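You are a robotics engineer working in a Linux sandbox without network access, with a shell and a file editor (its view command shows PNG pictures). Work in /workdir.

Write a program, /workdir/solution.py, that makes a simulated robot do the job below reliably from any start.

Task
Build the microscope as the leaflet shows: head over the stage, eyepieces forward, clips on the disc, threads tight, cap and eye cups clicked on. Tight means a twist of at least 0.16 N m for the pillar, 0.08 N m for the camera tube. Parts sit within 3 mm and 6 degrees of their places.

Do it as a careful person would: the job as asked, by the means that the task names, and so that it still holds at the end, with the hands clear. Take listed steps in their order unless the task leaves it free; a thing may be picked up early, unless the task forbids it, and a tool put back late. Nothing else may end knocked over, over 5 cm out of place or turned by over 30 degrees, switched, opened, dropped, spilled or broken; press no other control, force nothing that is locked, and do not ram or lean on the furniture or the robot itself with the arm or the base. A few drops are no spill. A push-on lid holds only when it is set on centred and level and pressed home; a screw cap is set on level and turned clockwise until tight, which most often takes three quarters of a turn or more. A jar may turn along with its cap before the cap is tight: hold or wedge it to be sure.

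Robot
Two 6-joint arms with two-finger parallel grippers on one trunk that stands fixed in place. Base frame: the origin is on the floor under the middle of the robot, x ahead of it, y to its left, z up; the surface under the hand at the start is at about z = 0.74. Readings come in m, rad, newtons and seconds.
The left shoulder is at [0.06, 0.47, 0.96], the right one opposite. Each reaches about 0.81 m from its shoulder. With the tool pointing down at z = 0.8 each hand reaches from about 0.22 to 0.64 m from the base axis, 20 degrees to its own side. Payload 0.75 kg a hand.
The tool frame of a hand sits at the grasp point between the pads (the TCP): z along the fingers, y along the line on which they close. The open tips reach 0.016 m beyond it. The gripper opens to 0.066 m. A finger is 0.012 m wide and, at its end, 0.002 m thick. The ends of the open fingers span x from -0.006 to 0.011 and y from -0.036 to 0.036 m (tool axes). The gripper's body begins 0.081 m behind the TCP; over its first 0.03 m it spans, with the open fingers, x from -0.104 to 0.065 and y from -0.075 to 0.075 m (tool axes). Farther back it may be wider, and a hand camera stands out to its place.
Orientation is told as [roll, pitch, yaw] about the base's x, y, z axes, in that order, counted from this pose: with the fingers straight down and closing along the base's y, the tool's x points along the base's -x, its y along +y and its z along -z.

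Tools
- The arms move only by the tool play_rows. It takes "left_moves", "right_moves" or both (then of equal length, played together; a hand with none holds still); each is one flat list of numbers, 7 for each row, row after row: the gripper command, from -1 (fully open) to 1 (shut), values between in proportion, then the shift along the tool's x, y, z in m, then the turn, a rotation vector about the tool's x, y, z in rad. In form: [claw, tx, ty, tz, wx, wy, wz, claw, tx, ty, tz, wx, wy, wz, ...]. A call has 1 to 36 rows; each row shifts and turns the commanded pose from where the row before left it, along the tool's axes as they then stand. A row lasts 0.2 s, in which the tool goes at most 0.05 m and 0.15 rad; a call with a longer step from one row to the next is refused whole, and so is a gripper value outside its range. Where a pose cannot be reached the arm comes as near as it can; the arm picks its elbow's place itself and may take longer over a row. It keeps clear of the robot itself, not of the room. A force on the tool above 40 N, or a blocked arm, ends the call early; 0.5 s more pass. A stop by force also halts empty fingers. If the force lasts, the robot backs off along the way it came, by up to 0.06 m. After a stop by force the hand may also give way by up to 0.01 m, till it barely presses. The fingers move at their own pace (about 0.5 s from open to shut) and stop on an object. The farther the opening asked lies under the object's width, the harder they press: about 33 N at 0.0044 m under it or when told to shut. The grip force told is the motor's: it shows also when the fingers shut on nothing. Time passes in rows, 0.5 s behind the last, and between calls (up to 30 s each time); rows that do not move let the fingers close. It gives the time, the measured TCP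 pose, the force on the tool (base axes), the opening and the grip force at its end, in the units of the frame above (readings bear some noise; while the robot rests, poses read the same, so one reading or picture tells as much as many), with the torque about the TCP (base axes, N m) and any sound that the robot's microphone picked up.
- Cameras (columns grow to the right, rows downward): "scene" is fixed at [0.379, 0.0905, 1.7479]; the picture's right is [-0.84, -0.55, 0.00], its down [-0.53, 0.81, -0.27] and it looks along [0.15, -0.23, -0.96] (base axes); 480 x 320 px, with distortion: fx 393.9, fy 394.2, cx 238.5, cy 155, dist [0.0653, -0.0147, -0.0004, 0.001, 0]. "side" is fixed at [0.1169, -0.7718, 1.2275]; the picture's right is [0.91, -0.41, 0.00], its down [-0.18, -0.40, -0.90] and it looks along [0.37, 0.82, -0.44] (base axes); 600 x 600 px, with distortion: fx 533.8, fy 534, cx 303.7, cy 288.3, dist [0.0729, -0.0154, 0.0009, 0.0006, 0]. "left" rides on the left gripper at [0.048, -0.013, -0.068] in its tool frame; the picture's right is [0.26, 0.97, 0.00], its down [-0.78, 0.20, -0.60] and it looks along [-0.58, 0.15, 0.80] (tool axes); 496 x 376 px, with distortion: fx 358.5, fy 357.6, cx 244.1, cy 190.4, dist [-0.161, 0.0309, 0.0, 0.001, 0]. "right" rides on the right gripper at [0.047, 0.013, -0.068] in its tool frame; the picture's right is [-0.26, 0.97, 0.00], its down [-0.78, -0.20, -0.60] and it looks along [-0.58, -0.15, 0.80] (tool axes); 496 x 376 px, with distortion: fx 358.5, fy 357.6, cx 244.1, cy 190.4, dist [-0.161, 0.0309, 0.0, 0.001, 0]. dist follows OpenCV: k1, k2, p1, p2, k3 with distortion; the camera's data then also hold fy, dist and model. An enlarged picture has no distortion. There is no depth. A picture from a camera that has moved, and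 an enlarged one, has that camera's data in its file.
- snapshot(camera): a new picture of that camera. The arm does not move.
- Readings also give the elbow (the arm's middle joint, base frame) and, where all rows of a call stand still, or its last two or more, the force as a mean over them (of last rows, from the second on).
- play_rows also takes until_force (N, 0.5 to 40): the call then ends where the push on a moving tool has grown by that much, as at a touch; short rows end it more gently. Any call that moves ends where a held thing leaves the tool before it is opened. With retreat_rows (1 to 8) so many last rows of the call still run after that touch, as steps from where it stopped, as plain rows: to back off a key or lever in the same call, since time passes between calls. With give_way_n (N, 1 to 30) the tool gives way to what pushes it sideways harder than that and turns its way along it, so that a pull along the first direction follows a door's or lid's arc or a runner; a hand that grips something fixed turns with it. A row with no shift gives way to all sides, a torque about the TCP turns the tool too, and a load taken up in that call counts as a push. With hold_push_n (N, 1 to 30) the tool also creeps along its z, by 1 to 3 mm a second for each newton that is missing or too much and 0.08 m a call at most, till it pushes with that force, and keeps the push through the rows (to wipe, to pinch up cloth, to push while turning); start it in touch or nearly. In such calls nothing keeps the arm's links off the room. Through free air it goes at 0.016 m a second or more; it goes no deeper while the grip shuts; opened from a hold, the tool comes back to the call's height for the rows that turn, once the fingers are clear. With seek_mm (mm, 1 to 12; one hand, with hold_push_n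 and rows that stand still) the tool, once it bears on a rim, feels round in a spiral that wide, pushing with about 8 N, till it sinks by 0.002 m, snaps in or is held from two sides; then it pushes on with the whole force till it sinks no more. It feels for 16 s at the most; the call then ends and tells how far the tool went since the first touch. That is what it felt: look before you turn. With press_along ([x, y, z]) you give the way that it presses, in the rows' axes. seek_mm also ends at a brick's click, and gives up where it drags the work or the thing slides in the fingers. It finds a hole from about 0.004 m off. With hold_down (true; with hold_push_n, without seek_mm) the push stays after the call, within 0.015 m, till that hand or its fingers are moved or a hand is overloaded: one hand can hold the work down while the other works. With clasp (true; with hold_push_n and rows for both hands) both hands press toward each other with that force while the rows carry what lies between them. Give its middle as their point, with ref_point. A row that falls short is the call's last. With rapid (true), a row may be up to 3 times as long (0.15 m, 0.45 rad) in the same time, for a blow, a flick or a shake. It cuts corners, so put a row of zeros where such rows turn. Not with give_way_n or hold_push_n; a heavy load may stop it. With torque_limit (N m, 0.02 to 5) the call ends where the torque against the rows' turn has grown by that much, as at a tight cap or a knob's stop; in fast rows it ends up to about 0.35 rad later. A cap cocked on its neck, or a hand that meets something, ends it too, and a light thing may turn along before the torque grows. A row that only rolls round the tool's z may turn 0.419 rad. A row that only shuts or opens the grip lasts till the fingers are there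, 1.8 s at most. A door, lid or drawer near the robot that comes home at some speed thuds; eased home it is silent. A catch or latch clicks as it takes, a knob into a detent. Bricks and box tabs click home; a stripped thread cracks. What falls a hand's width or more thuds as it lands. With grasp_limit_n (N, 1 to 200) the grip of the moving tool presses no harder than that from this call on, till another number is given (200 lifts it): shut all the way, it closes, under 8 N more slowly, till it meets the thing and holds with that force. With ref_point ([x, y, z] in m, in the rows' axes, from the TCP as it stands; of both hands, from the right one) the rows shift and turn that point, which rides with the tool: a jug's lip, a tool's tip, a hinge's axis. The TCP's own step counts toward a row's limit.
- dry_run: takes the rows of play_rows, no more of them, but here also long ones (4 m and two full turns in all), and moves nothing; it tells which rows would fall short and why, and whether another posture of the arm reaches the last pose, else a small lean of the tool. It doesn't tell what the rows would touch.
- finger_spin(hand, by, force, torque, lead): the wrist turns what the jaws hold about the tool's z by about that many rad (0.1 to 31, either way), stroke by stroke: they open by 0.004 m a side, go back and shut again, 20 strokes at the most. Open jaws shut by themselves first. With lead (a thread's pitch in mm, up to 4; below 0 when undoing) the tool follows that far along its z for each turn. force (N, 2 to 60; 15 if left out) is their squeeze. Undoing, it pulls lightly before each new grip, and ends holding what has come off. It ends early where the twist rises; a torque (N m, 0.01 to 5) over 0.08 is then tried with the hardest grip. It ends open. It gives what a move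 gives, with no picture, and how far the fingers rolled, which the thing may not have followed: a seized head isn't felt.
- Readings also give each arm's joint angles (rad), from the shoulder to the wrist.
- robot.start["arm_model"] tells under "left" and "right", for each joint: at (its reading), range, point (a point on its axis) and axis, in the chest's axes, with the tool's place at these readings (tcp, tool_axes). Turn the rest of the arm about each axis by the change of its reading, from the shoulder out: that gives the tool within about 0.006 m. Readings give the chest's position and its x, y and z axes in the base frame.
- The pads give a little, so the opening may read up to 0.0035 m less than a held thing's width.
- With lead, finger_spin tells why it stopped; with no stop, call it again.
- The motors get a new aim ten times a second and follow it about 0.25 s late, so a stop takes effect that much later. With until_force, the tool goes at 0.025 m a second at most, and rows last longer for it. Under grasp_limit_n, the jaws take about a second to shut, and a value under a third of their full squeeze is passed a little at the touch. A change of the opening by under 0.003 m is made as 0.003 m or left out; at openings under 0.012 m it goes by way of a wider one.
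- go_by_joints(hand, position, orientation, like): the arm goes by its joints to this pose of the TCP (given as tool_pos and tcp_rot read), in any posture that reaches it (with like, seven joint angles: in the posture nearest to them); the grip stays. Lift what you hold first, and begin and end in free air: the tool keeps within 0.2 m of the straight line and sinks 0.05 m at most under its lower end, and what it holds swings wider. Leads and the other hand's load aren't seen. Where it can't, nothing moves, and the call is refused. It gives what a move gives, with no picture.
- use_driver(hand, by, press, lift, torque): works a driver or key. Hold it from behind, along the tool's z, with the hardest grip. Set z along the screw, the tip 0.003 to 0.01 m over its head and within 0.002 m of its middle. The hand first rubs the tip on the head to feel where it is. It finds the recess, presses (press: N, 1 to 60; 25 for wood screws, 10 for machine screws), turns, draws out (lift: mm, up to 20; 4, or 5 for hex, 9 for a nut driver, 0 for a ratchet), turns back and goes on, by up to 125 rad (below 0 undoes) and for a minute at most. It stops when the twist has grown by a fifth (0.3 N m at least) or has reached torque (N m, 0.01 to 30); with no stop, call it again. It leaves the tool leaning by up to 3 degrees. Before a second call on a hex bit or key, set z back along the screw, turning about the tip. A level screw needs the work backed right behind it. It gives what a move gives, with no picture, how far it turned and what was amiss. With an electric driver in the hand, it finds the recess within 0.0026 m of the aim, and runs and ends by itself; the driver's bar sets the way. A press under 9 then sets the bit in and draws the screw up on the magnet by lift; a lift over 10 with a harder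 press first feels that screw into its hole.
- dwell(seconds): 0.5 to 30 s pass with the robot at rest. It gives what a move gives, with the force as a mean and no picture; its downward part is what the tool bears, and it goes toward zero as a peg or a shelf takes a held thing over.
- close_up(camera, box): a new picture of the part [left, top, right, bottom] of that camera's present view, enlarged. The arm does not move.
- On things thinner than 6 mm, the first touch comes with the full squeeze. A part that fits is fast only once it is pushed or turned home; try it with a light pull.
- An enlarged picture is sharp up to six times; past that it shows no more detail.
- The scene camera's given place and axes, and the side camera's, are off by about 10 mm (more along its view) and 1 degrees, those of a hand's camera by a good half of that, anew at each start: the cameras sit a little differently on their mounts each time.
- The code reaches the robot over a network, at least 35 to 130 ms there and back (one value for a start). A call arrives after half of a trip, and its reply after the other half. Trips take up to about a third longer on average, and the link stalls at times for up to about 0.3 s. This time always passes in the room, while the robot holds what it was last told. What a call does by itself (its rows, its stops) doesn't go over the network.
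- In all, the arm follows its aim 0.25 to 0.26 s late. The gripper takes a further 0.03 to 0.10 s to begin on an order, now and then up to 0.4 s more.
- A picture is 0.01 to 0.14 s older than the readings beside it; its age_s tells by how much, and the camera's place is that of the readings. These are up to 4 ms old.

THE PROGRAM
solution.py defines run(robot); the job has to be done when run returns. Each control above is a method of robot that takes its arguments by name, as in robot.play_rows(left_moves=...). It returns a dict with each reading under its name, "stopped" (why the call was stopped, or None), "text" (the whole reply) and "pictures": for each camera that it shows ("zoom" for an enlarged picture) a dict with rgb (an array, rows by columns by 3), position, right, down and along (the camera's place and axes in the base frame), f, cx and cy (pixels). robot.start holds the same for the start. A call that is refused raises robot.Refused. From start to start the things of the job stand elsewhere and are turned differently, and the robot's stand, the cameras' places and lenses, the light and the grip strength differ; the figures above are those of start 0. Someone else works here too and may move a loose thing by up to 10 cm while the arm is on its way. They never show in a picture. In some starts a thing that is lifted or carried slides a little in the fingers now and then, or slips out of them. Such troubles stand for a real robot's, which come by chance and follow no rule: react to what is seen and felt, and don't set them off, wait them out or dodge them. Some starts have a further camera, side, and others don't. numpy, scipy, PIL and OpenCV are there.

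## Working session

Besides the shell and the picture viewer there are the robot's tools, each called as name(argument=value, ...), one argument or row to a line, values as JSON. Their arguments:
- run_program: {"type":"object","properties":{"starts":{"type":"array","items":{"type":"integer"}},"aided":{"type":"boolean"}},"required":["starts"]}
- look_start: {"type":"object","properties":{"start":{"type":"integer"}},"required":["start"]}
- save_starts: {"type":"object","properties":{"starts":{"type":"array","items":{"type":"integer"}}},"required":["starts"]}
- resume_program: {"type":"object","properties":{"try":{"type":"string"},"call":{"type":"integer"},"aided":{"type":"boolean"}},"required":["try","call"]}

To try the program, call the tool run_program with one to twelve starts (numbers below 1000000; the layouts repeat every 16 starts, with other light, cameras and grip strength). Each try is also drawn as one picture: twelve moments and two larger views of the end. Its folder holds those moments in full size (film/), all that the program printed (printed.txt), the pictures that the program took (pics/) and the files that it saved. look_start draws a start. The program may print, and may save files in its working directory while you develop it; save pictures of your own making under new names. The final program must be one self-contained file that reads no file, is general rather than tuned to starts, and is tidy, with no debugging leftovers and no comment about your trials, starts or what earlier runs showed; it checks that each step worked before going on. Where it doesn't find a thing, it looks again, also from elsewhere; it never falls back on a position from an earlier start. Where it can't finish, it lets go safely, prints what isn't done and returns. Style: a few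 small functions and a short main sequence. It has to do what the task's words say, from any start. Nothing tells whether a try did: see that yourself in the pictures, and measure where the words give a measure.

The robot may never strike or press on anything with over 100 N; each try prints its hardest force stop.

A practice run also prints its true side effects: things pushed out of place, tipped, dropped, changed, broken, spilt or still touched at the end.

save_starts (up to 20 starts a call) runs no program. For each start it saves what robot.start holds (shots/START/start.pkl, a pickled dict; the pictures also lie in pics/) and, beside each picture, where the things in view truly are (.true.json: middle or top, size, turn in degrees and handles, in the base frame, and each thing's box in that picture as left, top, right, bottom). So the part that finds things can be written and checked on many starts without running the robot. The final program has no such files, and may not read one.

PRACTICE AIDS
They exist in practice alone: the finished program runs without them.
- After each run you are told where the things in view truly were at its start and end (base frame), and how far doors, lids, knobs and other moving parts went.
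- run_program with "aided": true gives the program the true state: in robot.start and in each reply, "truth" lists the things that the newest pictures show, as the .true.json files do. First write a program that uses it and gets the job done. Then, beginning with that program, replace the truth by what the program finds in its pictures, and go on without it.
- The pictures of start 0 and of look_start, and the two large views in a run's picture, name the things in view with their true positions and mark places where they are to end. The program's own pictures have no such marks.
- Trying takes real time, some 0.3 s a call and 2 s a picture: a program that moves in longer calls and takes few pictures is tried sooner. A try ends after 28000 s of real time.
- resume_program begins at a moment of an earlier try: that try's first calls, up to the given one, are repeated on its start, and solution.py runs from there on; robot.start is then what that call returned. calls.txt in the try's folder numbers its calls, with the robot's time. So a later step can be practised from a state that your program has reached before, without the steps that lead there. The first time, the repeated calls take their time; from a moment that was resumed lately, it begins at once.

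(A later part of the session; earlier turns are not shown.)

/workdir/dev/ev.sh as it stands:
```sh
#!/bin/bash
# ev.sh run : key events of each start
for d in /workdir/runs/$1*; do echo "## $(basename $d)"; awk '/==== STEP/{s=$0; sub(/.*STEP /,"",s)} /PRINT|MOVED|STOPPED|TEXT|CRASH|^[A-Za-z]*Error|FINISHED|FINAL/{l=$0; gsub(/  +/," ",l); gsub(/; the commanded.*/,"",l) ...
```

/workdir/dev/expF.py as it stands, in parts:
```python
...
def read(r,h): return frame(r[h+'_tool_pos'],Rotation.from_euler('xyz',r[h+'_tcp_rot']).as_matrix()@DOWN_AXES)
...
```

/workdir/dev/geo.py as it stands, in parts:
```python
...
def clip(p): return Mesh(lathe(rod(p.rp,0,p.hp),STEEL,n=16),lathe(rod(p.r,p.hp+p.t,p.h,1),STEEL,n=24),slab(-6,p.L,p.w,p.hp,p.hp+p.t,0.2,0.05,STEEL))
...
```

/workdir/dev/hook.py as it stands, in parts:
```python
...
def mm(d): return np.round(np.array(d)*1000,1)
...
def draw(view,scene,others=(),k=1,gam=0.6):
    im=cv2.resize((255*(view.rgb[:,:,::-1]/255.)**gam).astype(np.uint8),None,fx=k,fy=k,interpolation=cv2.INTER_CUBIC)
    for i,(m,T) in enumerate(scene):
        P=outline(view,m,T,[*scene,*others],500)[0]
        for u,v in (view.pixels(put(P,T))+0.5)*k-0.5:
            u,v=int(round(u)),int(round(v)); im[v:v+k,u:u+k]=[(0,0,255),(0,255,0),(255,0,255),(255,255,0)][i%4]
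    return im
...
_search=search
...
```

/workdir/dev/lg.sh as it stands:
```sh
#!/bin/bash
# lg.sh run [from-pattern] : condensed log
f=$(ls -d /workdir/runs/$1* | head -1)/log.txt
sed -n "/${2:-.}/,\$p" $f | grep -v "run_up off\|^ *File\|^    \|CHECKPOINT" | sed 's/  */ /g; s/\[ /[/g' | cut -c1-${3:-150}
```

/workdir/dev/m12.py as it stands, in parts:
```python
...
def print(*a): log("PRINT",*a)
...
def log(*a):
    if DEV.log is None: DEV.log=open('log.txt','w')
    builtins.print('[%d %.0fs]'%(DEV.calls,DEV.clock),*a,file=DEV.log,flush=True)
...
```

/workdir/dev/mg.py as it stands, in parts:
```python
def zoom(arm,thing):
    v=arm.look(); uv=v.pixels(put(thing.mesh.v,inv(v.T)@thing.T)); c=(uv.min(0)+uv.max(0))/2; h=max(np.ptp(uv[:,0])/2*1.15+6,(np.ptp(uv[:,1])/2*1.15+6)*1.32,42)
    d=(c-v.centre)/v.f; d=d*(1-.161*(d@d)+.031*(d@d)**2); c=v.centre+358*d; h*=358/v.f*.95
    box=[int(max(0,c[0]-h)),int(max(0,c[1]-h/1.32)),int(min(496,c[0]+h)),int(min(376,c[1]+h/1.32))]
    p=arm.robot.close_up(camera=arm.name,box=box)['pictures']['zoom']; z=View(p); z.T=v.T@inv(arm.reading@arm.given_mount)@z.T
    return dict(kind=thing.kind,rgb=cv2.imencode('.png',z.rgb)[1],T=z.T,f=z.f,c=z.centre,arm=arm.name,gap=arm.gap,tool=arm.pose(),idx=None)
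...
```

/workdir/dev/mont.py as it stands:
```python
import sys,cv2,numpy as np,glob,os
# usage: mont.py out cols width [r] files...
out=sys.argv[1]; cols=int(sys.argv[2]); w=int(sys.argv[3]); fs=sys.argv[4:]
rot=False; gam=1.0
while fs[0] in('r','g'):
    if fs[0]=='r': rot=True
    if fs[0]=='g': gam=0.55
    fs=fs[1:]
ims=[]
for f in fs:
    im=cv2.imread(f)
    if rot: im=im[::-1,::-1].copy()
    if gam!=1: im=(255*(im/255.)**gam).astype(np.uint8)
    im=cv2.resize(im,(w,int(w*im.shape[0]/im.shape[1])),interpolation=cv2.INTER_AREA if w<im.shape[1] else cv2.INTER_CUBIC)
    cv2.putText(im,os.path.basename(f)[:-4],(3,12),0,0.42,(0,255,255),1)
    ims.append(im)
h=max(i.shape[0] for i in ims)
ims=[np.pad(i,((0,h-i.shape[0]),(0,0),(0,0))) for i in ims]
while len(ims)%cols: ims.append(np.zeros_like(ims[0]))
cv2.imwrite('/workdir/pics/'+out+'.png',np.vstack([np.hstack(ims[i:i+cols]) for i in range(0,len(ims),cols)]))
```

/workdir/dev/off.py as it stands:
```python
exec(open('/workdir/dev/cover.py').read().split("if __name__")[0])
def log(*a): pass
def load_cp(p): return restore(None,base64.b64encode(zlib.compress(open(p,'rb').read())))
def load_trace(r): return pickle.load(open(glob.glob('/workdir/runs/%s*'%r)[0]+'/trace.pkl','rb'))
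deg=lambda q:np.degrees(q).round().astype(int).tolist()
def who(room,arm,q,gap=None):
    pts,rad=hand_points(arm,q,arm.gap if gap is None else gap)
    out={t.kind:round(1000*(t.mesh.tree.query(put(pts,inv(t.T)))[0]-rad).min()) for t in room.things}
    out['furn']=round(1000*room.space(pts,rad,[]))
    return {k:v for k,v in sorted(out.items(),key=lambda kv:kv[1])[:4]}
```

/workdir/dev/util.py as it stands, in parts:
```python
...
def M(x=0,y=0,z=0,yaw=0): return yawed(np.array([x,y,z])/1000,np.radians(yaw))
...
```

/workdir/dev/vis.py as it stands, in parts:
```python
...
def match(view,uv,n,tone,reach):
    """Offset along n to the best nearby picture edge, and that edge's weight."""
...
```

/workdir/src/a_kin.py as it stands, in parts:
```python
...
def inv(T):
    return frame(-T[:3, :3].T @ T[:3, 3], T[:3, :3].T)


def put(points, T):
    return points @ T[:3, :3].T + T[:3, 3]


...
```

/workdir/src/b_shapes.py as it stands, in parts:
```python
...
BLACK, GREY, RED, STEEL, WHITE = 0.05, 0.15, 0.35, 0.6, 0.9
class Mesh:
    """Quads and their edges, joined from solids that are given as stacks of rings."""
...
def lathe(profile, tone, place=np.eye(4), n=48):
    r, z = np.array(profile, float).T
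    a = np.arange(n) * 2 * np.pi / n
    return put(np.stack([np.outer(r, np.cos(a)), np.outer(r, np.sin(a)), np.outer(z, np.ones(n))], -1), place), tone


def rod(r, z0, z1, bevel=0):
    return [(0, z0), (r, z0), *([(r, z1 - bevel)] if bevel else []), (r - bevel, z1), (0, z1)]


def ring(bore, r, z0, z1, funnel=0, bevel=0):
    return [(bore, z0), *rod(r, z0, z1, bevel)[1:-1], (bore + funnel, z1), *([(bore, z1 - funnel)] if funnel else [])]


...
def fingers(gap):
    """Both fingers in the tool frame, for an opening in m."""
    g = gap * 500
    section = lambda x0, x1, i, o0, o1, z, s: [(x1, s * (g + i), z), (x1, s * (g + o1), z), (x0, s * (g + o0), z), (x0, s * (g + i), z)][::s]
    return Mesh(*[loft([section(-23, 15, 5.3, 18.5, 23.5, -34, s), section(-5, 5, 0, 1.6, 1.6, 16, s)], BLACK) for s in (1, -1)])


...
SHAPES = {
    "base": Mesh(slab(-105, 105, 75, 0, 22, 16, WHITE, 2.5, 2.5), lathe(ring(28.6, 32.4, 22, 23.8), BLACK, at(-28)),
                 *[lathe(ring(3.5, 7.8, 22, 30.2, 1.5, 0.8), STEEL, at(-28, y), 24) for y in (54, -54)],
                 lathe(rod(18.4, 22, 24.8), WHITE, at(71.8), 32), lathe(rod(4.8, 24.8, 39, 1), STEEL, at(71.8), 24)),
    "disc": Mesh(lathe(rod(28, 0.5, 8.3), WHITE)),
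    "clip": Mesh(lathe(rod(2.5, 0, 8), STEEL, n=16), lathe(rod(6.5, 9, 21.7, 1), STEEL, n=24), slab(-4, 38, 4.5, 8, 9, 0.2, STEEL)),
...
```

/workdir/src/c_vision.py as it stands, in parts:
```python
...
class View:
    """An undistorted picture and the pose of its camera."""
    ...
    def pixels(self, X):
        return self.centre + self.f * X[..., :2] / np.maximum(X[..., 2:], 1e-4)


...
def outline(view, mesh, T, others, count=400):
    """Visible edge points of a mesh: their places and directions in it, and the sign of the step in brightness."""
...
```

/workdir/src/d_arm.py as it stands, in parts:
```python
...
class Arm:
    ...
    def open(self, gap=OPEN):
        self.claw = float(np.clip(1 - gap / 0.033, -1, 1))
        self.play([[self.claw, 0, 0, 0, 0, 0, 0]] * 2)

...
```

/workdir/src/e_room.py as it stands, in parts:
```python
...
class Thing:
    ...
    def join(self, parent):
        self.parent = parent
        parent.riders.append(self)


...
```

```bash
cd /workdir; for s in 17 18 21; do echo "#### $s"; bash dev/lg.sh 049_start$s "STEP pillar" 150 | grep -v "NOT SEEN\|route None" | head -22; done
```

```text
#### 17
[347 418s] ==== STEP pillar
[357 428s] plan pillar direct L80^ h0 [-19 63 60 -106 49 -51] [-55 77 29 99 31 79] cost 2.8 cpu 1.6
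[360 437s] locate pillar v48 q0.60 [1.9 0.7 0.2 0. 0. 0. ] at [644.9 116.7 748.2]
[362 438s] locate pillar v49 q0.58 [-0.4 0.7 -0.5 -0. 0. 0. ] at [644.5 117.3 747.7]
[371 446s] feed 8 miss [-0.3 -0.6 0.2] [-0.3 -0.2 0.3] F [-3.6 2.7 1.4]
[374 450s] hold pillar v50 q0.48 [-0.9 0.2 0.1 0.1 0.4 -0. ] gap 21.5
[377 465s] hold pillar v51 q0.23 [0. 0. 0. 0. 0. 0.] gap 21.5
[377 465s] locate base v51 q0.62 [-1.3 1.9 -0.7 0. 0. -0. ] at [523. -71.2 738.7]
[382 471s] feed 3 miss [0.1 -2.6 -6.1] [0.2 -0.2 0. ] F [-2.2 3.6 0.3]
[383 471s] hold pillar v52 q0.18 [0. 0. 0. 0. 0. 0.] gap 21.5
[383 471s] PRINT pillar: the pillar is not in the hand
[388 501s] hold pillar v53 q0.30 [0. 0. 0. 0. 0. 0.] gap 21.5
[393 506s] feed 4 miss [-0.3 0.1 -2. ] [-0.2 0. -0. ] F [-2.8 1.6 2.4]
[398 510s] drive 5 of 8.0 2 N got 0.3 [1. -0.1 -0.1 -0.3 0.4 -0. ] F [-2.6 1.8 1.2] 
[409 517s] MOVED pillar [279. 174.8 740. ] -> [285. 189. 742.] dyaw -5.1 tilt 90
[409 517s] CRASH Traceback (most recent call last):
RuntimeError: toppled pillar

[409 517s] PRINT CRASH RuntimeError('toppled pillar')
#### 18
[237 348s] ==== STEP pillar
[245 360s] plan pillar direct L60^ h0 [-18 69 34 -49 30 -123] [-44 58 52 63 32 102] cost 1.1 cpu 1.3
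[248 369s] locate pillar v39 q0.53 [0.4 -1.6 -0. -0. 0. 0. ] at [740.4 154.4 748. ]
[250 371s] locate pillar v40 q0.60 [0.2 0.5 0.6 -0. 0. -0. ] at [740.7 155. 748.6]
[259 379s] feed 8 miss [1.1 0.4 0.7] [-0.1 0. -0. ] F [-7.2 2.6 0.2]
[262 383s] hold pillar v41 q0.57 [1.1 0.4 -0.7 0.1 -0.4 -0. ] gap 21.3
[262 383s] PRINT pillar: no free way for the left arm
[267 427s] hold pillar v42 q0.54 [0.1 0.1 0.3 -0. 0. 0. ] gap 21.3
[272 433s] feed 4 miss [-1.2 -0.1 -1.6] [-0.3 -0. 0.2] F [1.2 -0.6 -1. ]
[278 438s] drive 6 of 8.0 2 N got 1.4 [-0.8 -1.9 -1.3 -0.4 0.5 0.8] F [2.3 1.9 4.8] 
[287 446s] plan pillar direct L60^ h0 [-12 36 109 -50 81 -32] [-44 61 53 69 30 95] cost 1.1 cpu 1.8
[290 454s] locate pillar v43 q0.50 [1.7 2.8 -0.2 0. 0. -0. ] at [279.6 261.3 739.8]
[292 456s] locate pillar v44 q0.54 [0.1 -0. -0.2 0.1 0.1 -0. ] at [279.7 261.3 739.6]
[301 465s] feed 8 miss [0.1 -0.4 -0. ] [-0.5 0.2 0.3] F [2. 0.5 0.8]
[304 469s] hold pillar v45 q0.24 [0. 0. 0. 0. 0. 0.] gap 21.3
[304 469s] PRINT pillar: the pillar is not in the hand
[307 476s] hold pillar v46 q0.30 [0. 0. 0. 0. 0. 0.] gap 22.0
[314 483s] feed 6 miss [-0.5 1.1 -2.7] [1.1 -0.9 -0.8] F [-4.1 -0.5 19.2]
[319 488s] drive 5 of 8.0 2 N got 0.5 [0.4 -2.4 -0.8 -0.6 2. 1.1] F [-4.1 1.5 11.4] 
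[328 495s] plan pillar direct L60^ h0 [-13 36 109 -50 81 -32] [-44 61 53 69 30 95] cost 1.1 cpu 1.8
[331 503s] locate pillar v47 q0.49 [-6.8 -3.4 0. 0. 0. 0. ] at [268.6 253.1 740. ]
[333 505s] locate pillar v48 q0.48 [1.6 2.3 -0.2 0. 0.1 0. ] at [270.2 255.4 739.9]
#### 21
[229 334s] ==== STEP pillar
[239 346s] plan pillar SPOT L60^ h0 [-28 67 45 -64 28 -99] [-61 60 60 -77 32 -81] cost 1.0 cpu 18.0
[242 370s] locate pillar v40 q0.64 [0.5 -5.3 0.1 0. -0. 0. ] at [659.5 47.7 748.1]
[244 372s] locate pillar v41 q0.48 [1.7 0. 0.1 0. 0. 0. ] at [661.3 47.8 748.2]
[253 380s] feed 8 miss [-0.4 -0.3 0.4] [-0.6 0.1 -0.3] F [-4.4 2.3 1. ]
[256 384s] hold pillar v42 q0.47 [-1.1 3.1 0.4 0.3 -0.1 0. ] gap 21.2
[259 394s] hold pillar v43 q0.51 [-0.1 0.2 0.4 -0.4 0.1 0. ] gap 21.2
[262 398s] feed 2 miss [0.5 -0.5 -2.8] [-0.2 0.3 -0. ] F [-2.7 5.3 -1.1]
[269 403s] drive 7 of 8.0 2 N got 2.1 [4.2 -3.7 -1.5 -0.3 -0.9 0.2] F [-2.6 4.7 -0.9] 
[271 406s] plan pillar direct R60^ h0 [25 45 91 52 85 38] [46 61 52 -70 41 -89] cost 1.0 cpu 1.5
[275 420s] locate pillar v44 q0.62 [-4.3 5.1 -0. -0. 0. -0. ] at [298.2 -165.5 740. ]
[277 423s] locate pillar v45 q0.36 [-1.1 0.6 0.6 -0.1 0. 0. ] at [297.1 -164.8 740.6]
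[286 430s] feed 8 miss [0.3 -0.3 0.4] [0.3 0.2 -0.5] F [1.6 -0.7 1.8]
[289 435s] hold pillar v46 q0.22 [0. 0. 0. 0. 0. 0.] gap 21.0
[289 435s] PRINT pillar: the pillar is not in the hand
[292 442s] hold pillar v47 q0.23 [0. 0. 0. 0. 0. 0.] gap 21.0
[297 448s] feed 4 miss [0.4 0.4 -2.3] [0.5 0.3 -0.1] F [-3.6 -1.6 -1.4]
[303 452s] drive 6 of 8.0 2 N got 3.7 [2. 0.6 -3.4 -0.2 0.2 -0.1] F [-5.3 -1.7 2.3] 
[314 461s] MOVED pillar [411.7 -183.9 740. ] -> [414. -192. 740.] dyaw -179.8 tilt 0
[314 461s] plan pillar direct R60^ h0 [14 49 82 59 80 47] [46 61 52 -70 41 -89] cost 1.0 cpu 1.7
[317 468s] locate pillar v48 q0.62 [-0.7 3.7 0.3 -0. 0.1 -0. ] at [413.3 -188.3 740.3]
[319 470s] locate pillar v49 q0.58 [0.8 -1.8 0.8 -0. 0.1 -0. ] at [414.1 -190.1 741.1]
```

```bash
cd /workdir; R=runs/049_start; python dev/mont.py a 4 496 ${R}17/v050.jpg ${R}17/v051.jpg ${R}17/v052.jpg ${R}17/v053.jpg ${R}18/v041.jpg ${R}18/v045.jpg ${R}21/v042.jpg ${R}21/v046.jpg
```

```text
(no output)
```

View /workdir/pics/a.png

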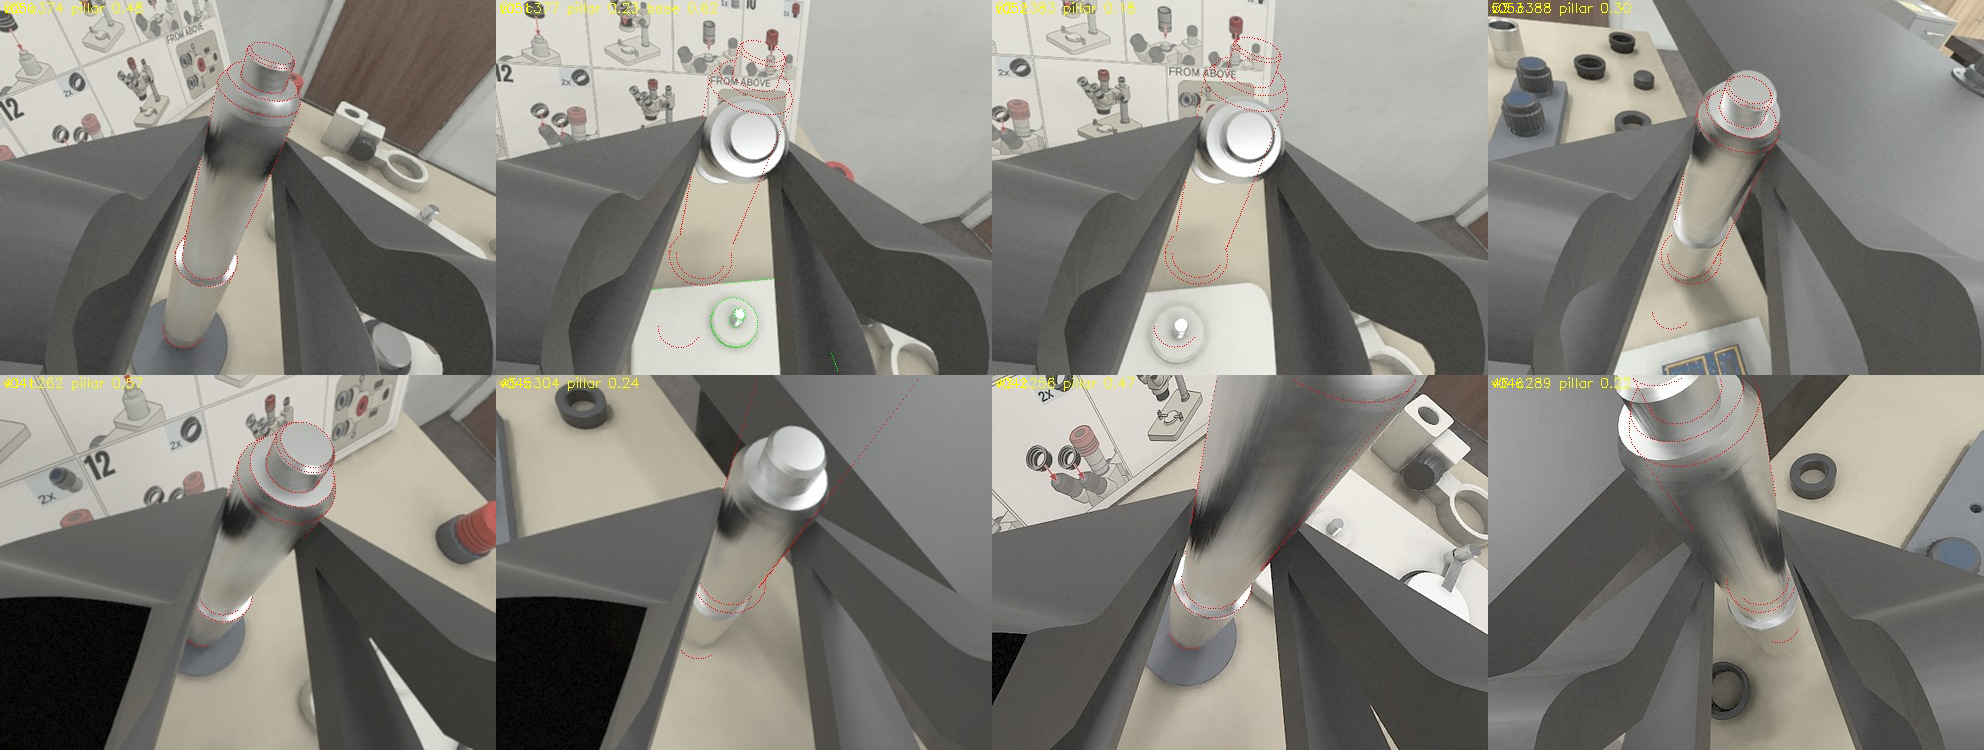

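```bash
cd /workdir; cat > dev/holds.py <<'E'
import glob,re,sys
for d in sorted(glob.glob('runs/%s*'%sys.argv[1])):
    out=[]; first=False; n=0
    for l in open(d+'/log.txt'):
        if ' plan ' in l: first=True; n+=1
        m=re.match(r'\[(\d+) \d+s\]\s+hold (\w+) v(\d+) q([\d.]+) \[(.*?)\] gap ([\d.]+)',l)
        if m:
            v=[float(x) for x in m[5].split()]; q=float(m[4])
            if max(map(abs,v[:3]))>3.5 or max(map(abs,v[3:5]))>4 or q<0.36: out.append('%s%s v%s q%.2f %s'%('*' if first else '',m[2],m[3],q,' '.join('%.0f'%x for x in v)))
            first=False
        if 'left the tool' in l and 'STOPPED' in l: out.append('LEFT@'+l.split()[0][1:])
    print(d[-2:],'picks',n,' | '.join(out))
E
python dev/holds.py 049; bash dev/ev.sh 049 100 | cut -c1-130 | grep -v "no free way" | head -90
```

```text
16 picks 5 clip v36 q0.75 -1 -2 -2 -6 1 0 | *clip v45 q0.28 0 0 0 0 0 0 | clip v46 q0.27 0 0 0 0 0 0 | *clip v49 q0.31 1 -0 1 -0 -0 -3 | clip v50 q0.33 0 0 0 -0 -0 -0 | clip v51 q0.34 -0 0 0 -0 -0 -0 | clip v52 q0.34 -0 -0 0 0 -0 -0 | clip v53 q0.35 -0 -0 0 -0 -0 -0
17 picks 5 clip v40 q0.63 0 2 1 4 -1 -0 | pillar v51 q0.23 0 0 0 0 0 0 | pillar v52 q0.18 0 0 0 0 0 0 | pillar v53 q0.30 0 0 0 0 0 0
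18 picks 8 *pillar v45 q0.24 0 0 0 0 0 0 | pillar v46 q0.30 0 0 0 0 0 0
19 picks 13 eyepiece v136 q0.54 0 -1 -4 -1 2 -1 | LEFT@1165
20 picks 10 
21 picks 22 *pillar v46 q0.22 0 0 0 0 0 0 | pillar v47 q0.23 0 0 0 0 0 0 | LEFT@1448 | LEFT@1477 | LEFT@1505 | cup v192 q0.56 -2 2 -0 5 8 3 | cup v194 q0.54 -2 2 -0 7 8 4
22 picks 15 clip v31 q0.63 0 1 0 5 -1 -0 | clip v33 q0.63 -0 -1 1 -6 2 -2 | cap v100 q0.72 0 1 -4 -2 2 -0 | LEFT@867 | *head v121 q0.12 0 0 0 0 0 0 | LEFT@951
23 picks 4 
24 picks 4 
25 picks 4 
26 picks 4 pillar v43 q0.69 12 -1 0 -0 -5 -0
31 picks 4 
## 049_start16
  [299 375s] PRINT right stage clip: the clip does not go in <right stage clip>
  [326 412s] MOVED clip [ 412. -183.5 740. ] -> [ 416.5 -179.8 732. ] dyaw -0.3 tilt 13 <right stage clip>
  [343 436s] PRINT right stage clip: the clip is not in the hand <right stage clip>
  [370 459s] MOVED clip [ 465.2 -172.5 740. ] -> [ 457.3 -174.8 732. ] dyaw -8.1 tilt 13 <right stage clip>
  [432 525s] PRINT right stage clip: the clip is not on its seat <right stage clip>
  [441 531s] MOVED clip [ 506.6 -106.2 763.9] -> [ 454.5 -186.3 738. ] dyaw 97.0 tilt 90 <right stage clip>
  RuntimeError: toppled clip <    log('==== STEP',step.name); carry_out(room,step); checkpoint(room,step.name.replace(' ','_'))>
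  [441 531s] PRINT CRASH RuntimeError('toppled clip') <    log('==== STEP',step.name); carry_out(room,step); checkpoint(room,step.
## 049_start17
  [218 275s] PRINT left stage clip: the clip does not go in <left stage clip>
  [243 302s] MOVED clip [ 318.9 -245.9 740. ] -> [ 326.2 -251. 732. ] dyaw 0.4 tilt 13 <left stage clip>
  [383 471s] PRINT pillar: the pillar is not in the hand <pillar>
  [409 517s] MOVED pillar [279. 174.8 740. ] -> [285. 189. 742.] dyaw -5.1 tilt 90 <pillar>
  RuntimeError: toppled pillar <    log('==== STEP',step.name); carry_out(room,step); checkpoint(room,step.name.replace(' ','_'))>
  [409 517s] PRINT CRASH RuntimeError('toppled pillar') <    log('==== STEP',step.name); carry_out(room,step); checkpoint(room,ste
## 049_start18
  [304 469s] PRINT pillar: the pillar is not in the hand <pillar>
  [667 1022s] PRINT focus arm: no hand can bring the arm to its place <focus arm>
  [691 1022s] PRINT CRASH Trouble('the focus arm could not be fitted') <    log('==== STEP',step.name); carry_out(room,step); chec
## 049_start19
  [1165 1682s] STOPPED row 8 (right hand): the held thing left the tool <right eyepiece>
  [1165 1682s] PRINT right eyepiece: the eyepiece slipped out of the fingers <right eyepiece>
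  [1176 1691s] MOVED eyepiece [ 332.8 -149.2 774. ] -> [ 337. -141. 743.] dyaw -85.4 tilt 34 <right eyepiece>
  RuntimeError: toppled eyepiece <    log('==== STEP',step.name); carry_out(room,step); checkpoint(room,step.name.replace(' ','_')
  [1176 1691s] PRINT CRASH RuntimeError('toppled eyepiece') <    log('==== STEP',step.name); carry_out(room,step); checkpoint(room
## 049_start20
  [890 1158s] TEXT heard: thud, thud <camera tube>
  [892 1160s] PRINT camera tube: the tube is not on its seat <camera tube>
  [901 1167s] MOVED tube [493.4 -49.1 932.7] -> [ 479. -270. 735.] dyaw 53.9 tilt 90 <camera tube>
  RuntimeError: toppled tube <    log('==== STEP',step.name); carry_out(room,step); checkpoint(room,step.name.replace(' ','_'))>
  [901 1167s] PRINT CRASH RuntimeError('toppled tube') <    log('==== STEP',step.name); carry_out(room,step); checkpoint(room,step
## 049_start21
  [289 435s] PRINT pillar: the pillar is not in the hand <pillar>
  [314 461s] MOVED pillar [ 411.7 -183.9 740. ] -> [ 414. -192. 740.] dyaw -179.8 tilt 0 <pillar>
  [1448 1985s] STOPPED row 1 (right hand): the held thing left the tool <right eye cup>
  [1448 1985s] PRINT right eye cup: the cup slipped out of the fingers <right eye cup>
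  [1477 2026s] STOPPED row 1 (right hand): the held thing left the tool <right eye cup>
  [1477 2026s] PRINT right eye cup: the cup slipped out of the fingers <right eye cup>
  [1488 2035s] MOVED cup [ 295.3 -220.5 748.6] -> [ 296. -219. 740.] dyaw 150.6 tilt 0 <right eye cup>
  [1505 2057s] STOPPED row 2 (right hand): the held thing left the tool <right eye cup>
  [1613 2163s] PRINT right eye cup: the cup does not go in <right eye cup>
  [1658 2220s] PRINT right eye cup: the eyepiece is not where it was <right eye cup>
  [1707 2278s] PRINT CRASH Trouble('the right eye cup could not be fitted') <    log('==== STEP',step.name); carry_out(room,step);
## 049_start22
  [53 136s] MOVED head [575.4 115. 740. ] -> [509.4 126.6 740. ] dyaw -2.0 tilt 0 <stage disc>
  [516 776s] PRINT stop collar: a place is out of the right arm's reach <stop collar>
  [867 1229s] STOPPED row 6 (right hand): the held thing left the tool <head>
  [867 1229s] PRINT head: the head slipped out of the fingers <head>
  [878 1239s] MOVED head [259.5 37.7 802.1] -> [278.4 35.8 740. ] dyaw -0.0 tilt 0 <head>
  [892 1270s] PRINT head: the fingers did not get round the head <head>
  [950 1351s] PRINT head: the head is not in the hand <head>
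  [951 1355s] STOPPED row 4 (right hand): the held thing left the tool <head>
  [951 1355s] PRINT head: the head slipped out of the fingers <head>
  [951 1355s] PRINT CRASH Trouble('the head could not be fitted') <    log('==== STEP',step.name); carry_out(room,step); checkpoin
## 049_start23
  [245 344s] PRINT CRASH Trouble('the pillar could not be fitted') <    log('==== STEP',step.name); carry_out(room,step); checkpoi
## 049_start24
  [348 484s] PRINT pillar: the base is not where it was <pillar>
  [364 540s] PRINT CRASH Trouble('the pillar could not be fitted') <    log('==== STEP',step.name); carry_out(room,step); checkpoi
## 049_start25
  [246 385s] PRINT CRASH Trouble('the pillar could not be fitted') <    log('==== STEP',step.name); carry_out(room,step); checkpoi
## 049_start26
  [181 258s] MOVED head [585.4 113. 740. ] -> [517.8 134.7 740. ] dyaw 19.0 tilt 0 <right stage clip>
  [300 422s] PRINT pillar: the base is not where it was <pillar>
  [318 497s] PRINT CRASH Trouble('the pillar could not be fitted') <    log('==== STEP',step.name); carry_out(room,step); checkpoi
## 049_start31
  [232 367s] PRINT CRASH Trouble('the pillar could not be fitted') <    log('==== STEP',step.name); carry_out(room,step); checkpoi
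```

```bash
cd /workdir; bash dev/lg.sh 049_start16 "STEP left stage" 140 | grep -v "NOT SEEN\|route None" | head -60
```

```text
[106 178s] ==== STEP left stage clip
[115 184s] plan clip direct L30^ h75 [-48 58 68 -38 44 -96] [-50 66 47 20 39 136] cost 1.4 cpu 1.5
[118 192s] locate clip v27 q0.64 [1.7 -0.8 0.1 -0. 0. 0.1] at [364.1 -7.6 748.1]
[120 194s] locate clip v28 q0.64 [0.4 0.3 0.1 0. 0. 0.1] at [364.5 -7.3 748.2]
[129 202s] feed 8 miss [0.3 -0.8 0.1] [-0. -0. 0.2] F [-3.3 3.4 1.8]
[132 206s] hold clip v29 q0.55 [-0.2 -0.3 0.8 0.2 0.1 0.1] gap 11.4
[135 218s] hold clip v30 q0.57 [-0.1 -0. 0. -0. 0. 0.2] gap 11.4
[135 218s] locate base v30 q0.57 [1. 0.4 0.3 0. 0. 0.1] at [543.7 -56.8 741. ]
[140 224s] feed 3 miss [3. -1.3 -5.4] [-0.2 -0.1 -0. ] F [-2.8 4.5 0.8]
[141 224s] hold clip v31 q0.59 [-0.1 -0. 0.1 -0. 0.1 -0.3] gap 11.4
[141 224s] locate base v31 q0.63 [-0.3 -0.1 -0.5 -0. -0. -0.1] at [543.3 -56.9 740.5]
[150 231s] feed 9 miss [-0.4 0.3 -0.4] [0.1 0.1 0.1] F [-0.7 0.8 6.4]
[162 241s] drive 12 of 9.6 5 N got 8.2 [-0.3 1.9 -8.2 -0.1 -0. 0.2] F [-4.6 2. 12.5] 
[165 244s] locate base v32 q0.61 [0.2 0.4 0.1 0.1 0.1 0.3] at [543.6 -56.6 740.6]
[165 244s] locate clip v32 q0.63 [0.6 1.7 -0.5 -0.8 0.4 -3.9] at [523.8 2.4 763.4]
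[165 244s] OFFSET clip [-1.8 0.4 -0.3 -0.3 -0.8 -3.9]
[167 244s] TRUE base [542. -57. 740.] yaw -8.0 tilt 0 z [0.74, 0.779]
[167 244s] TRUE clip [522.2 2.2 763. ] yaw -12.0 tilt 0 z [0.763, 0.785]
[167 244s] TRUE clip [358.4 -53.9 748. ] yaw 263.0 tilt 0 z [0.748, 0.77]
[167 244s] ==== STEP right stage clip
[177 257s] plan clip direct R20^ h0 [49 65 50 13 76 52] [35 58 61 16 48 123] cost 0.9 cpu 2.0
[180 266s] locate clip v33 q0.77 [1.3 -0.8 -0.2 0. -0. 0.1] at [358.7 -53.7 747.8]
[182 268s] locate clip v34 q0.78 [-0.2 0.5 -0.2 0. -0. -0.1] at [358.5 -53.2 747.6]
[191 277s] feed 8 miss [0.3 1.5 1.9] [0.4 -0.2 0.2] F [-3.1 -2.6 1.4]
[194 281s] hold clip v35 q0.72 [0.6 0.1 -0.3 0.5 0. -0.7] gap 11.4
[196 286s] hold clip v36 q0.75 [-0.7 -2.4 -1.5 -6. 1.2 0.2] gap 11.4
[196 286s] locate base v36 q0.70 [-0.9 -0.4 0.1 0. -0. -0.3] at [542.7 -57. 740.7]
[201 291s] feed 3 miss [1. 2.8 -6.8] [0.4 0. -0.1] F [-3.8 -4. 0.7]
[202 291s] hold clip v37 q0.75 [0.1 -0. 0.1 -0. -0. 0.2] gap 11.4
[202 291s] locate base v37 q0.89 [0.2 -0.5 -0.4 -0. -0. -0.1] at [542.9 -57.5 740.2]
[210 298s] feed 8 miss [-0.5 -1.3 -0.1] [0.1 0.4 -0.1] F [-0.4 -0.9 2.2]
[214 303s] feed 3 miss [-0.5 2.9 -6.2] [0.3 0.2 -0.1] F [-3.2 -2.2 1. ]
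[215 303s] hold clip v38 q0.74 [-0. -0. 0. -0. -0. -0.] gap 11.4
[215 303s] locate base v38 q0.91 [0.2 0.1 -0.4 -0. -0. -0.1] at [543. -57.4 739.8]
[223 310s] feed 8 miss [-1.2 -0.9 -0.4] [-0.1 0.5 0.1] F [-0.7 -0.4 0.8]
[227 314s] feed 3 miss [0.3 3.4 -5.7] [0.3 0.2 0. ] F [-3.1 -3.7 1.3]
[228 314s] hold clip v39 q0.74 [0. 0. 0.1 -0. -0. 0. ] gap 11.4
[228 314s] locate base v39 q0.90 [0.2 -0.3 0.1 -0. 0. -0.1] at [543.2 -57.6 739.9]
[235 320s] feed 7 miss [-0.7 -0.4 0.3] [0.1 0.4 0.2] F [-2.2 -1. 1.2]
[248 331s] drive 13 of 8.7 5 N got 1.6 [1. 0.3 -1. 0. -0.5 -0.3] F [0.4 -0.7 1.7] 
[253 336s] feed 3 miss [0.5 2.6 -7.5] [-0.1 0.2 0.2] F [-2.2 -1.7 0.8]
[254 336s] hold clip v40 q0.74 [0. 0. 0.1 -0. 0. -0.4] gap 11.4
[254 336s] locate base v40 q0.89 [-0.3 0.3 0.5 -0. 0. 0. ] at [542.9 -57.4 740.4]
[259 341s] feed 5 miss [-0.7 -0.5 -0.1] [-0.1 0. 0.5] F [-3.1 -2.6 1. ]
[272 351s] drive 13 of 9.1 5 N got 2.0 [1.6 -0.4 -1.7 0.1 -0.2 -0.2] F [-0.5 -0.7 0.8] 
[277 356s] feed 3 miss [1. 2.9 -5.8] [0.3 0.1 0.1] F [-4.7 -2.9 0.6]
[278 356s] hold clip v41 q0.75 [0. 0. 0.1 -0. 0. -0.1] gap 11.4
[278 356s] locate base v41 q0.90 [0.1 -0. 0.2 0. 0. 0. ] at [543. -57.4 740.6]
[283 361s] feed 5 miss [-0.3 -0.4 -0.5] [0.2 0.1 0.3] F [-4.3 -2.4 1. ]
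[297 372s] drive 14 of 9.5 5 N got 2.7 [1.5 0.5 -2.6 0.3 -0.6 -0.5] F [1.1 0.3 0.5] 
[299 375s] PRINT right stage clip: the clip does not go in
[303 388s] hold clip v42 q0.81 [-0.2 -0.2 -0.9 -0.6 1.2 -6.9] gap 11.8
[308 394s] feed 4 miss [-0.6 0.2 -0.3] [0.1 0.1 0.1] F [-1. -1.8 2.6]
[314 399s] drive 6 of 8.0 2 N got 1.9 [1. 2.7 -1.7 0.7 0.3 -0.3] F [-1.8 -2.2 2.1] 
[326 412s] MOVED clip [412. -183.5 740. ] -> [416.5 -179.8 732. ] dyaw -0.3 tilt 13
[326 412s] plan clip direct R10 h-14 [44 47 88 -16 39 67] [39 61 52 2 57 -29] cost 0.8 cpu 2.4
[329 422s] locate clip v43 q0.41 [5.1 -1.1 0.1 0. -0. 1.1] at [421.7 -180.9 732.1]
[331 424s] locate clip v44 q0.36 [1.9 0.3 0.3 -0. 0. 0.3] at [423.5 -180.7 732.4]
[340 431s] feed 8 miss [0.2 -0.3 -0.7] [-0.3 -0.4 0.6] F [-3. -1.7 0.8]
[343 436s] hold clip v45 q0.28 [0. 0. 0. 0. 0. 0.] gap 11.8
```

```bash
cd /workdir; for s in 16 17 18 19 20 21 22 23 24 25 26 31; do echo -n "$s: "; awk '/STEP left stage/{on=1} /STEP pillar/{on=0} on&&/ plan /{printf "| %s %s ",$6,$7} on&&/ drive /{for(i=1;i<=NF;i++) if($i=="got") printf "%s ",$(i+1)} on&&/OFFSET/{s=$0; sub(/.*OFFSET clip/,"",s); gsub(/  +/," ",s); printf "%s ",s}' runs/049_start$s/log.txt; echo; done
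```

```text
16: | L30^ h75 8.2  [-1.8 0.4 -0.3 -0.3 -0.8 -3.9] | R20^ h0 1.6 2.0 2.7 1.9 | R10 h-14 10.5 | R10 h-14 4.7 
17: | R30 h180 0.5 2.8 1.5 | R40^ h180 7.5  [-0. 3.4 1.7 -1. -0.3 2. ] | R20^ h-90 8.6  [-1.5 0. 0.1 -0.1 -0.8 1.4] 
18: | L30^ h90 1.1 8.1  [-1.6 -0.1 -0.2 0. -0.7 -0.4] | L30^ h-105 9.0  [-1.7 0. 0.4 -0.1 -0.6 -3.1] 
19: | L30^ h90 0.2 9.0  [-1.5 0.2 -1.2 -0.2 -0.5 5.4] | R10 h-59 9.2  [-1.2 -0.6 -0.9 0.6 -0.6 0.5] 
20: | L40^ h90 1.4 7.7  [-1.5 0.5 -1.1 -0.3 -0.2 3. ] | R10 h-59 0.0 7.9  [-1.5 -0.8 -0.5 0.4 -0.5 0.7] 
21: | R30 h165 7.1  [-1. -0.6 1.6 -0.1 -0.5 -3.5] | R20^ h-90 8.7  [-1.6 0.2 -1.9 -0.2 -0.3 -0.8] 
22: | R30 h165 1.7 8.2  [-0.6 -0.1 1.6 -0. -0.1 -2.3] | R20^ h-90 8.2  [-1.4 0.1 -0.5 -0.1 -0.8 0.5] 
23: | L30^ h59 8.4  [-1.4 0.1 -0.8 0.1 -0.8 -1.5] | R0 h999 8.9  [-1.4 -0.1 -1.4 0.2 -0.6 0.5] 
24: | L40^ h75 9.3  [-1.9 0.5 -1.8 -0.2 -0.4 0.3] | R20^ h-90 6.8  [-1.4 0.4 -0.6 -0.1 -0.9 0.2] 
25: | L30^ h59 9.0  [-1.6 0.3 -0.6 -0.3 -0.8 -1.7] | R20^ h-90 8.7  [-1.6 0.2 -0.4 0.2 -0.6 -0.9] 
26: | L30^ h59 9.0  [-1.3 0.2 -1.5 -0.1 -0.3 -1.4] | R20^ h-90 7.6  [-1.3 -0. -0.6 -0.3 -0.7 -5.4] 
31: | L30^ h59 9.4  [-1.5 0.6 -2.2 -0.2 -0.4 0.3] | R10 h-90 8.0  [-1.7 -0.3 -0.8 0.3 -0.4 0.7] 
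```

```bash
cd /workdir; cat > dev/zoom.py <<'E'
# zoom.py out run-dir half k ids... : raw crops (left) and overlay crops around the first fitted thing
exec(open('/workdir/dev/off.py').read())
out,run,half,k=sys.argv[1],sys.argv[2],int(sys.argv[3]),int(sys.argv[4]); ims=[]; cache={}
for a in sys.argv[5:]:
    r,i,kind=(a.split(':')+[None])[:3] if ':' in a else ('',a,None)
    d=glob.glob('/workdir/runs/%s%s*'%(run,r))[0]
    if d not in cache: cache[d]={v['id']:v for v in pickle.load(open(d+'/views.pkl','rb'))}
    v=cache[d][int(i)]; view=View(dict(right=[1,0,0],down=[0,1,0],along=[0,0,1],position=[0,0,0],f=v['f'],cx=v['c'][0],cy=v['c'][1],rgb=cv2.imdecode(v['rgb'],1)))
    fits=v['fits']; kind=kind or list(fits)[0]
    def mesh(kk,vv): return SHAPES[kk] if kk!='fingers' else fingers(2*abs(vv[:,1]).min())
    others=[(mesh(kk,vv),T) for kk,T,vv in fits[kind][2]]
    u,w=view.pixels(put(SHAPES[kind].middle,fits[kind][0])).astype(int); u=np.clip(u,half,view.size[0]-half); w=np.clip(w,half,view.size[1]-half)
    im=draw(view,[(SHAPES[kk],f[0]) for kk,f in fits.items() if kk in SHAPES],others,k)[(w-half)*k:(w+half)*k,(u-half)*k:(u+half)*k].copy()
    cv2.putText(im,a+' q%.2f'%fits[kind][1],(3,14),0,0.5,(0,255,255),1); ims.append(im)
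cols=max(1,min(len(ims),1900//ims[0].shape[1]))
while len(ims)%cols: ims.append(0*ims[0])
cv2.imwrite('/workdir/pics/%s.png'%out,np.vstack([np.hstack(ims[i:i+cols]) for i in range(0,len(ims),cols)]))
E
python dev/zoom.py a 049_start 75 4 16:35 16:37 16:41 16:32:clip 16:34 16:31
```

```text
(no output)
```

View /workdir/pics/a.png

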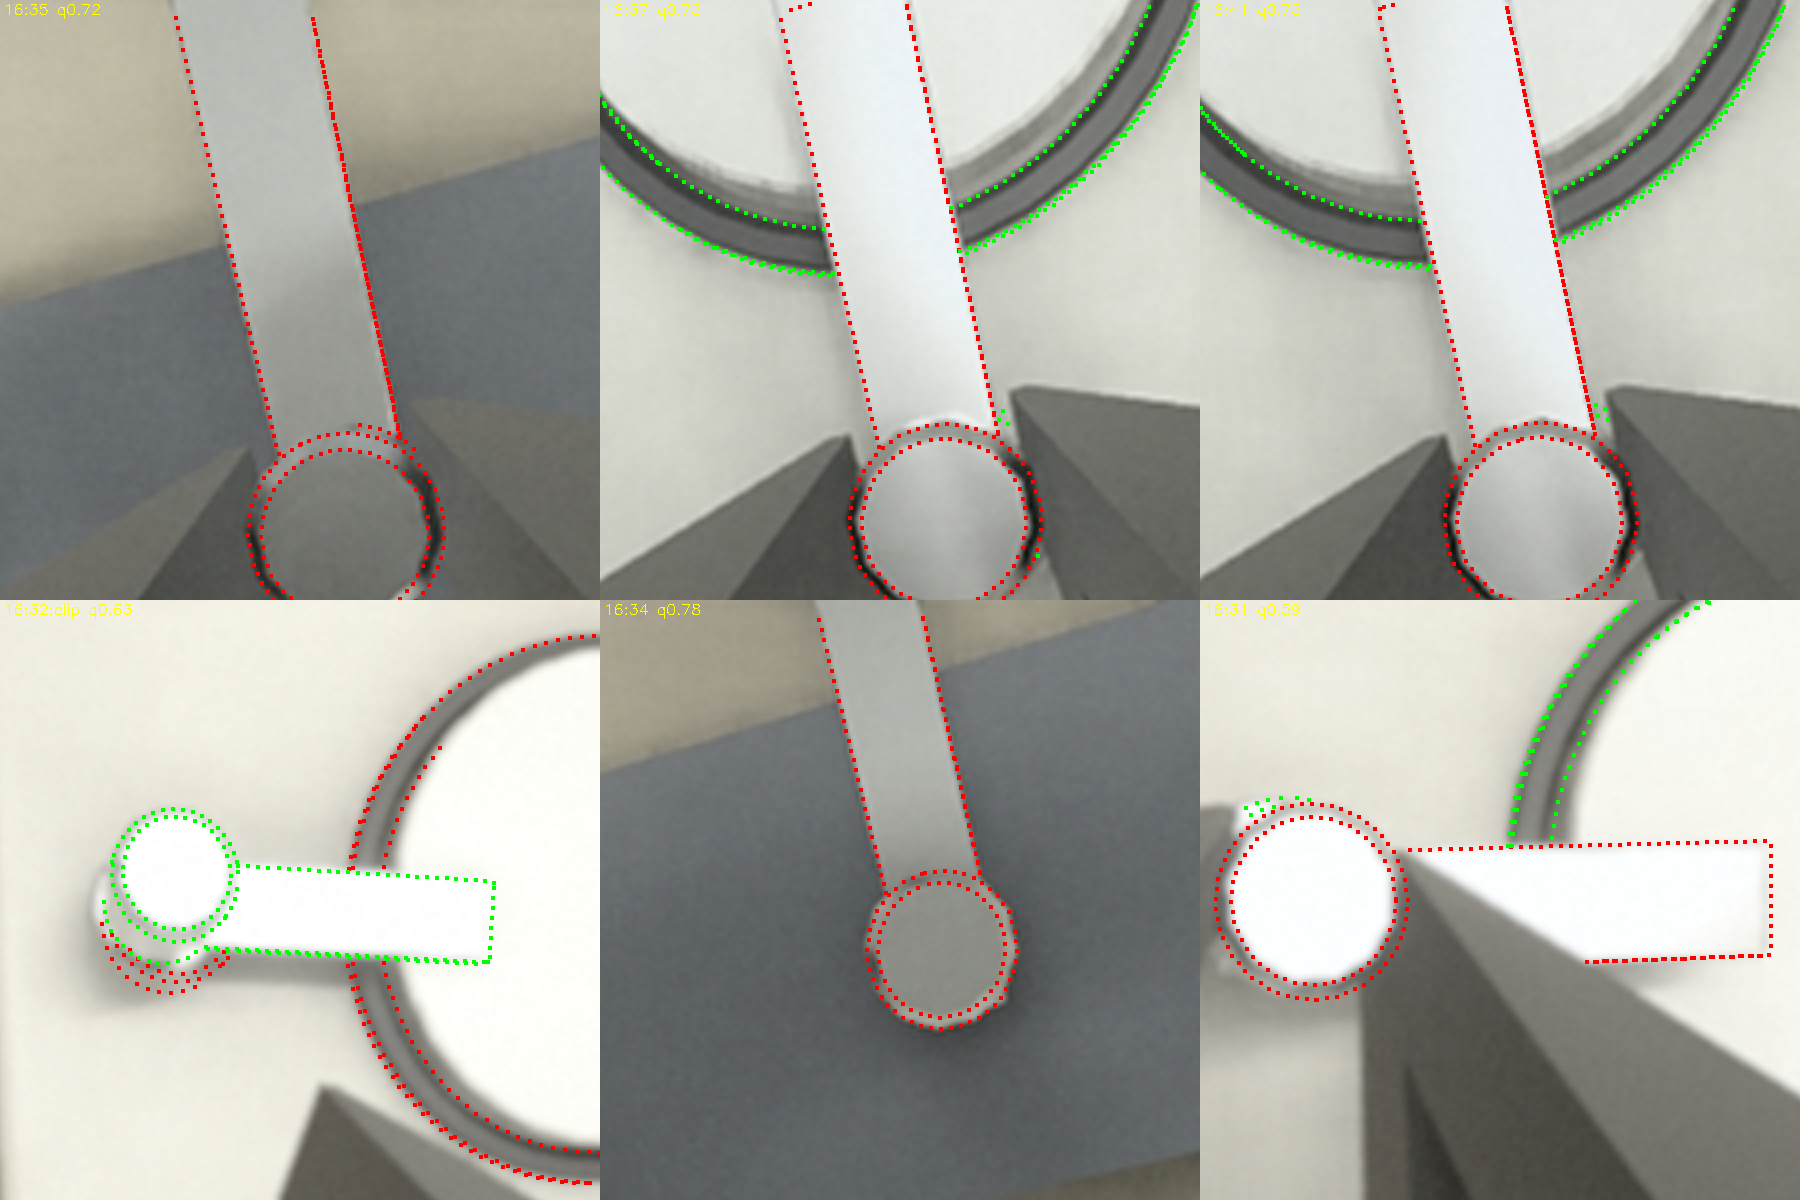

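```bash
cd /workdir; cat > dev/t.py <<'E'
exec(open('dev/off.py').read())
import cv2
bush=Mesh(lathe(ring(3.5, 7.8, 22, 30.2, 1.5, 0.8), STEEL, n=24)); stud=Mesh(lathe(rod(18.4, 22, 24.8), WHITE, n=32), lathe(rod(4.8, 24.8, 39, 1), STEEL, n=24)); rg=Mesh(lathe(ring(28.6, 32.4, 22, 23.8), BLACK))
res={}; ims=[]
for s in (16,17,19,20,21,22,23,24):
    V=pickle.load(open('runs/049_start%d/views.pkl'%s,'rb'))
    for v in V:
        if 'base' not in v['fits'] or v['call']>100 or v['fits']['base'][1]<.6: continue
        view=View(dict(right=[1,0,0],down=[0,1,0],along=[0,0,1],position=[0,0,0],f=v['f'],cx=v['c'][0],cy=v['c'][1],rgb=cv2.imdecode(v['rgb'],1)))
        T=v['fits']['base'][0]; others=[(SHAPES[k] if k!='fingers' else fingers(2*abs(vv[:,1]).min()),U) for k,U,vv in v['fits']['base'][2]]
        for name,m,p in (('L',bush,(-28,54)),('R',bush,(-28,-54)),('stud',stud,(71.8,0)),('ring',rg,(-28,0))):
            S=T@M(*p)
            if len(outline(view,m,S,others)[0])<25: continue
            U,q=_search(view,m,[S],[.004,.004,1e-5,1e-5,1e-5,1e-5],others,.003)
            if q>.4: res.setdefault(name,[]).append(mm((inv(T)@U)[:2,3]))
            u,w=view.pixels(put(m.middle,S)).astype(int)
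            if name in 'LR' and S[2,3]<.2 and 30<u<460 and 30<w<340 and len(ims)<12: ims.append(draw(view,[(SHAPES['base'],T)],others,6,1.5)[(w-25)*6:(w+25)*6,(u-25)*6:(u+25)*6])
for k,a in res.items(): print(k,len(a),np.median(a,0),np.percentile(a,75,0)-np.percentile(a,25,0))
while len(ims)%6: ims.append(0*ims[0])
cv2.imwrite('pics/a.png',np.vstack([np.hstack(ims[i:i+6]) for i in range(0,len(ims),6)]))
E
python dev/t.py; for s in 19 20 21 22 23 24 25 26 31; do grep -A5 "OFFSET clip" runs/049_start$s/log.txt | grep TRUE | tail -3 | sed 's/.*TRUE//' | tr '\n' ' ' | sed 's/  */ /g; s/tilt 0 z \[[^]]*\]//g'; echo; done
```

```text
L 145 [-27.6  56.2] [0.7 0.7]
R 157 [-27.9 -56.2] [0.7 0.6]
stud 150 [71.5  0. ] [0.5  0.57]
ring 159 [-28.   0.] [0.25 0.2 ]
 base [508. -62. 740.] yaw -11.0  clip [491.4 -2.6 763. ] yaw -5.0  clip [ 470. -111.2 763. ] yaw 169.0  
 base [507. -52. 740.] yaw -4.0  clip [483.3 5.5 763. ] yaw -1.0  clip [ 474.9 -104.5 763. ] yaw 176.0  
 base [553. -79. 740.] yaw 1.0  clip [523.5 -23.5 763. ] yaw -2.0  clip [ 525. -134.5 763. ] yaw 180.0  
 base [537. -32. 740.] yaw -3.0  clip [512.6 24.4 763. ] yaw -6.0  clip [506.2 -85.5 763. ] yaw 177.0  
 base [486. -80. 740.] yaw -1.0  clip [458.5 -24.5 763. ] yaw -2.0  clip [ 456.7 -135.5 763. ] yaw 179.0  
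 base [551. -48. 740.] yaw 8.0  clip [515.8 4.3 763. ] yaw 8.0  clip [ 531.2 -106.3 763. ] yaw 188.0  
 base [543. -36. 740.] yaw 5.0  clip [511.2 16.5 763. ] yaw 3.0  clip [520.1 -94.5 763. ] yaw 184.0  
 base [557. -52. 740.] yaw 14.0  clip [516.5 -4.9 763. ] yaw 13.0  clip [ 544.2 -112.3 763. ] yaw 188.0  
 base [527. -84. 740.] yaw 1.0  clip [498.7 -28.5 763. ] yaw 1.0  clip [ 499.3 -139.5 763. ] yaw 181.0  
```

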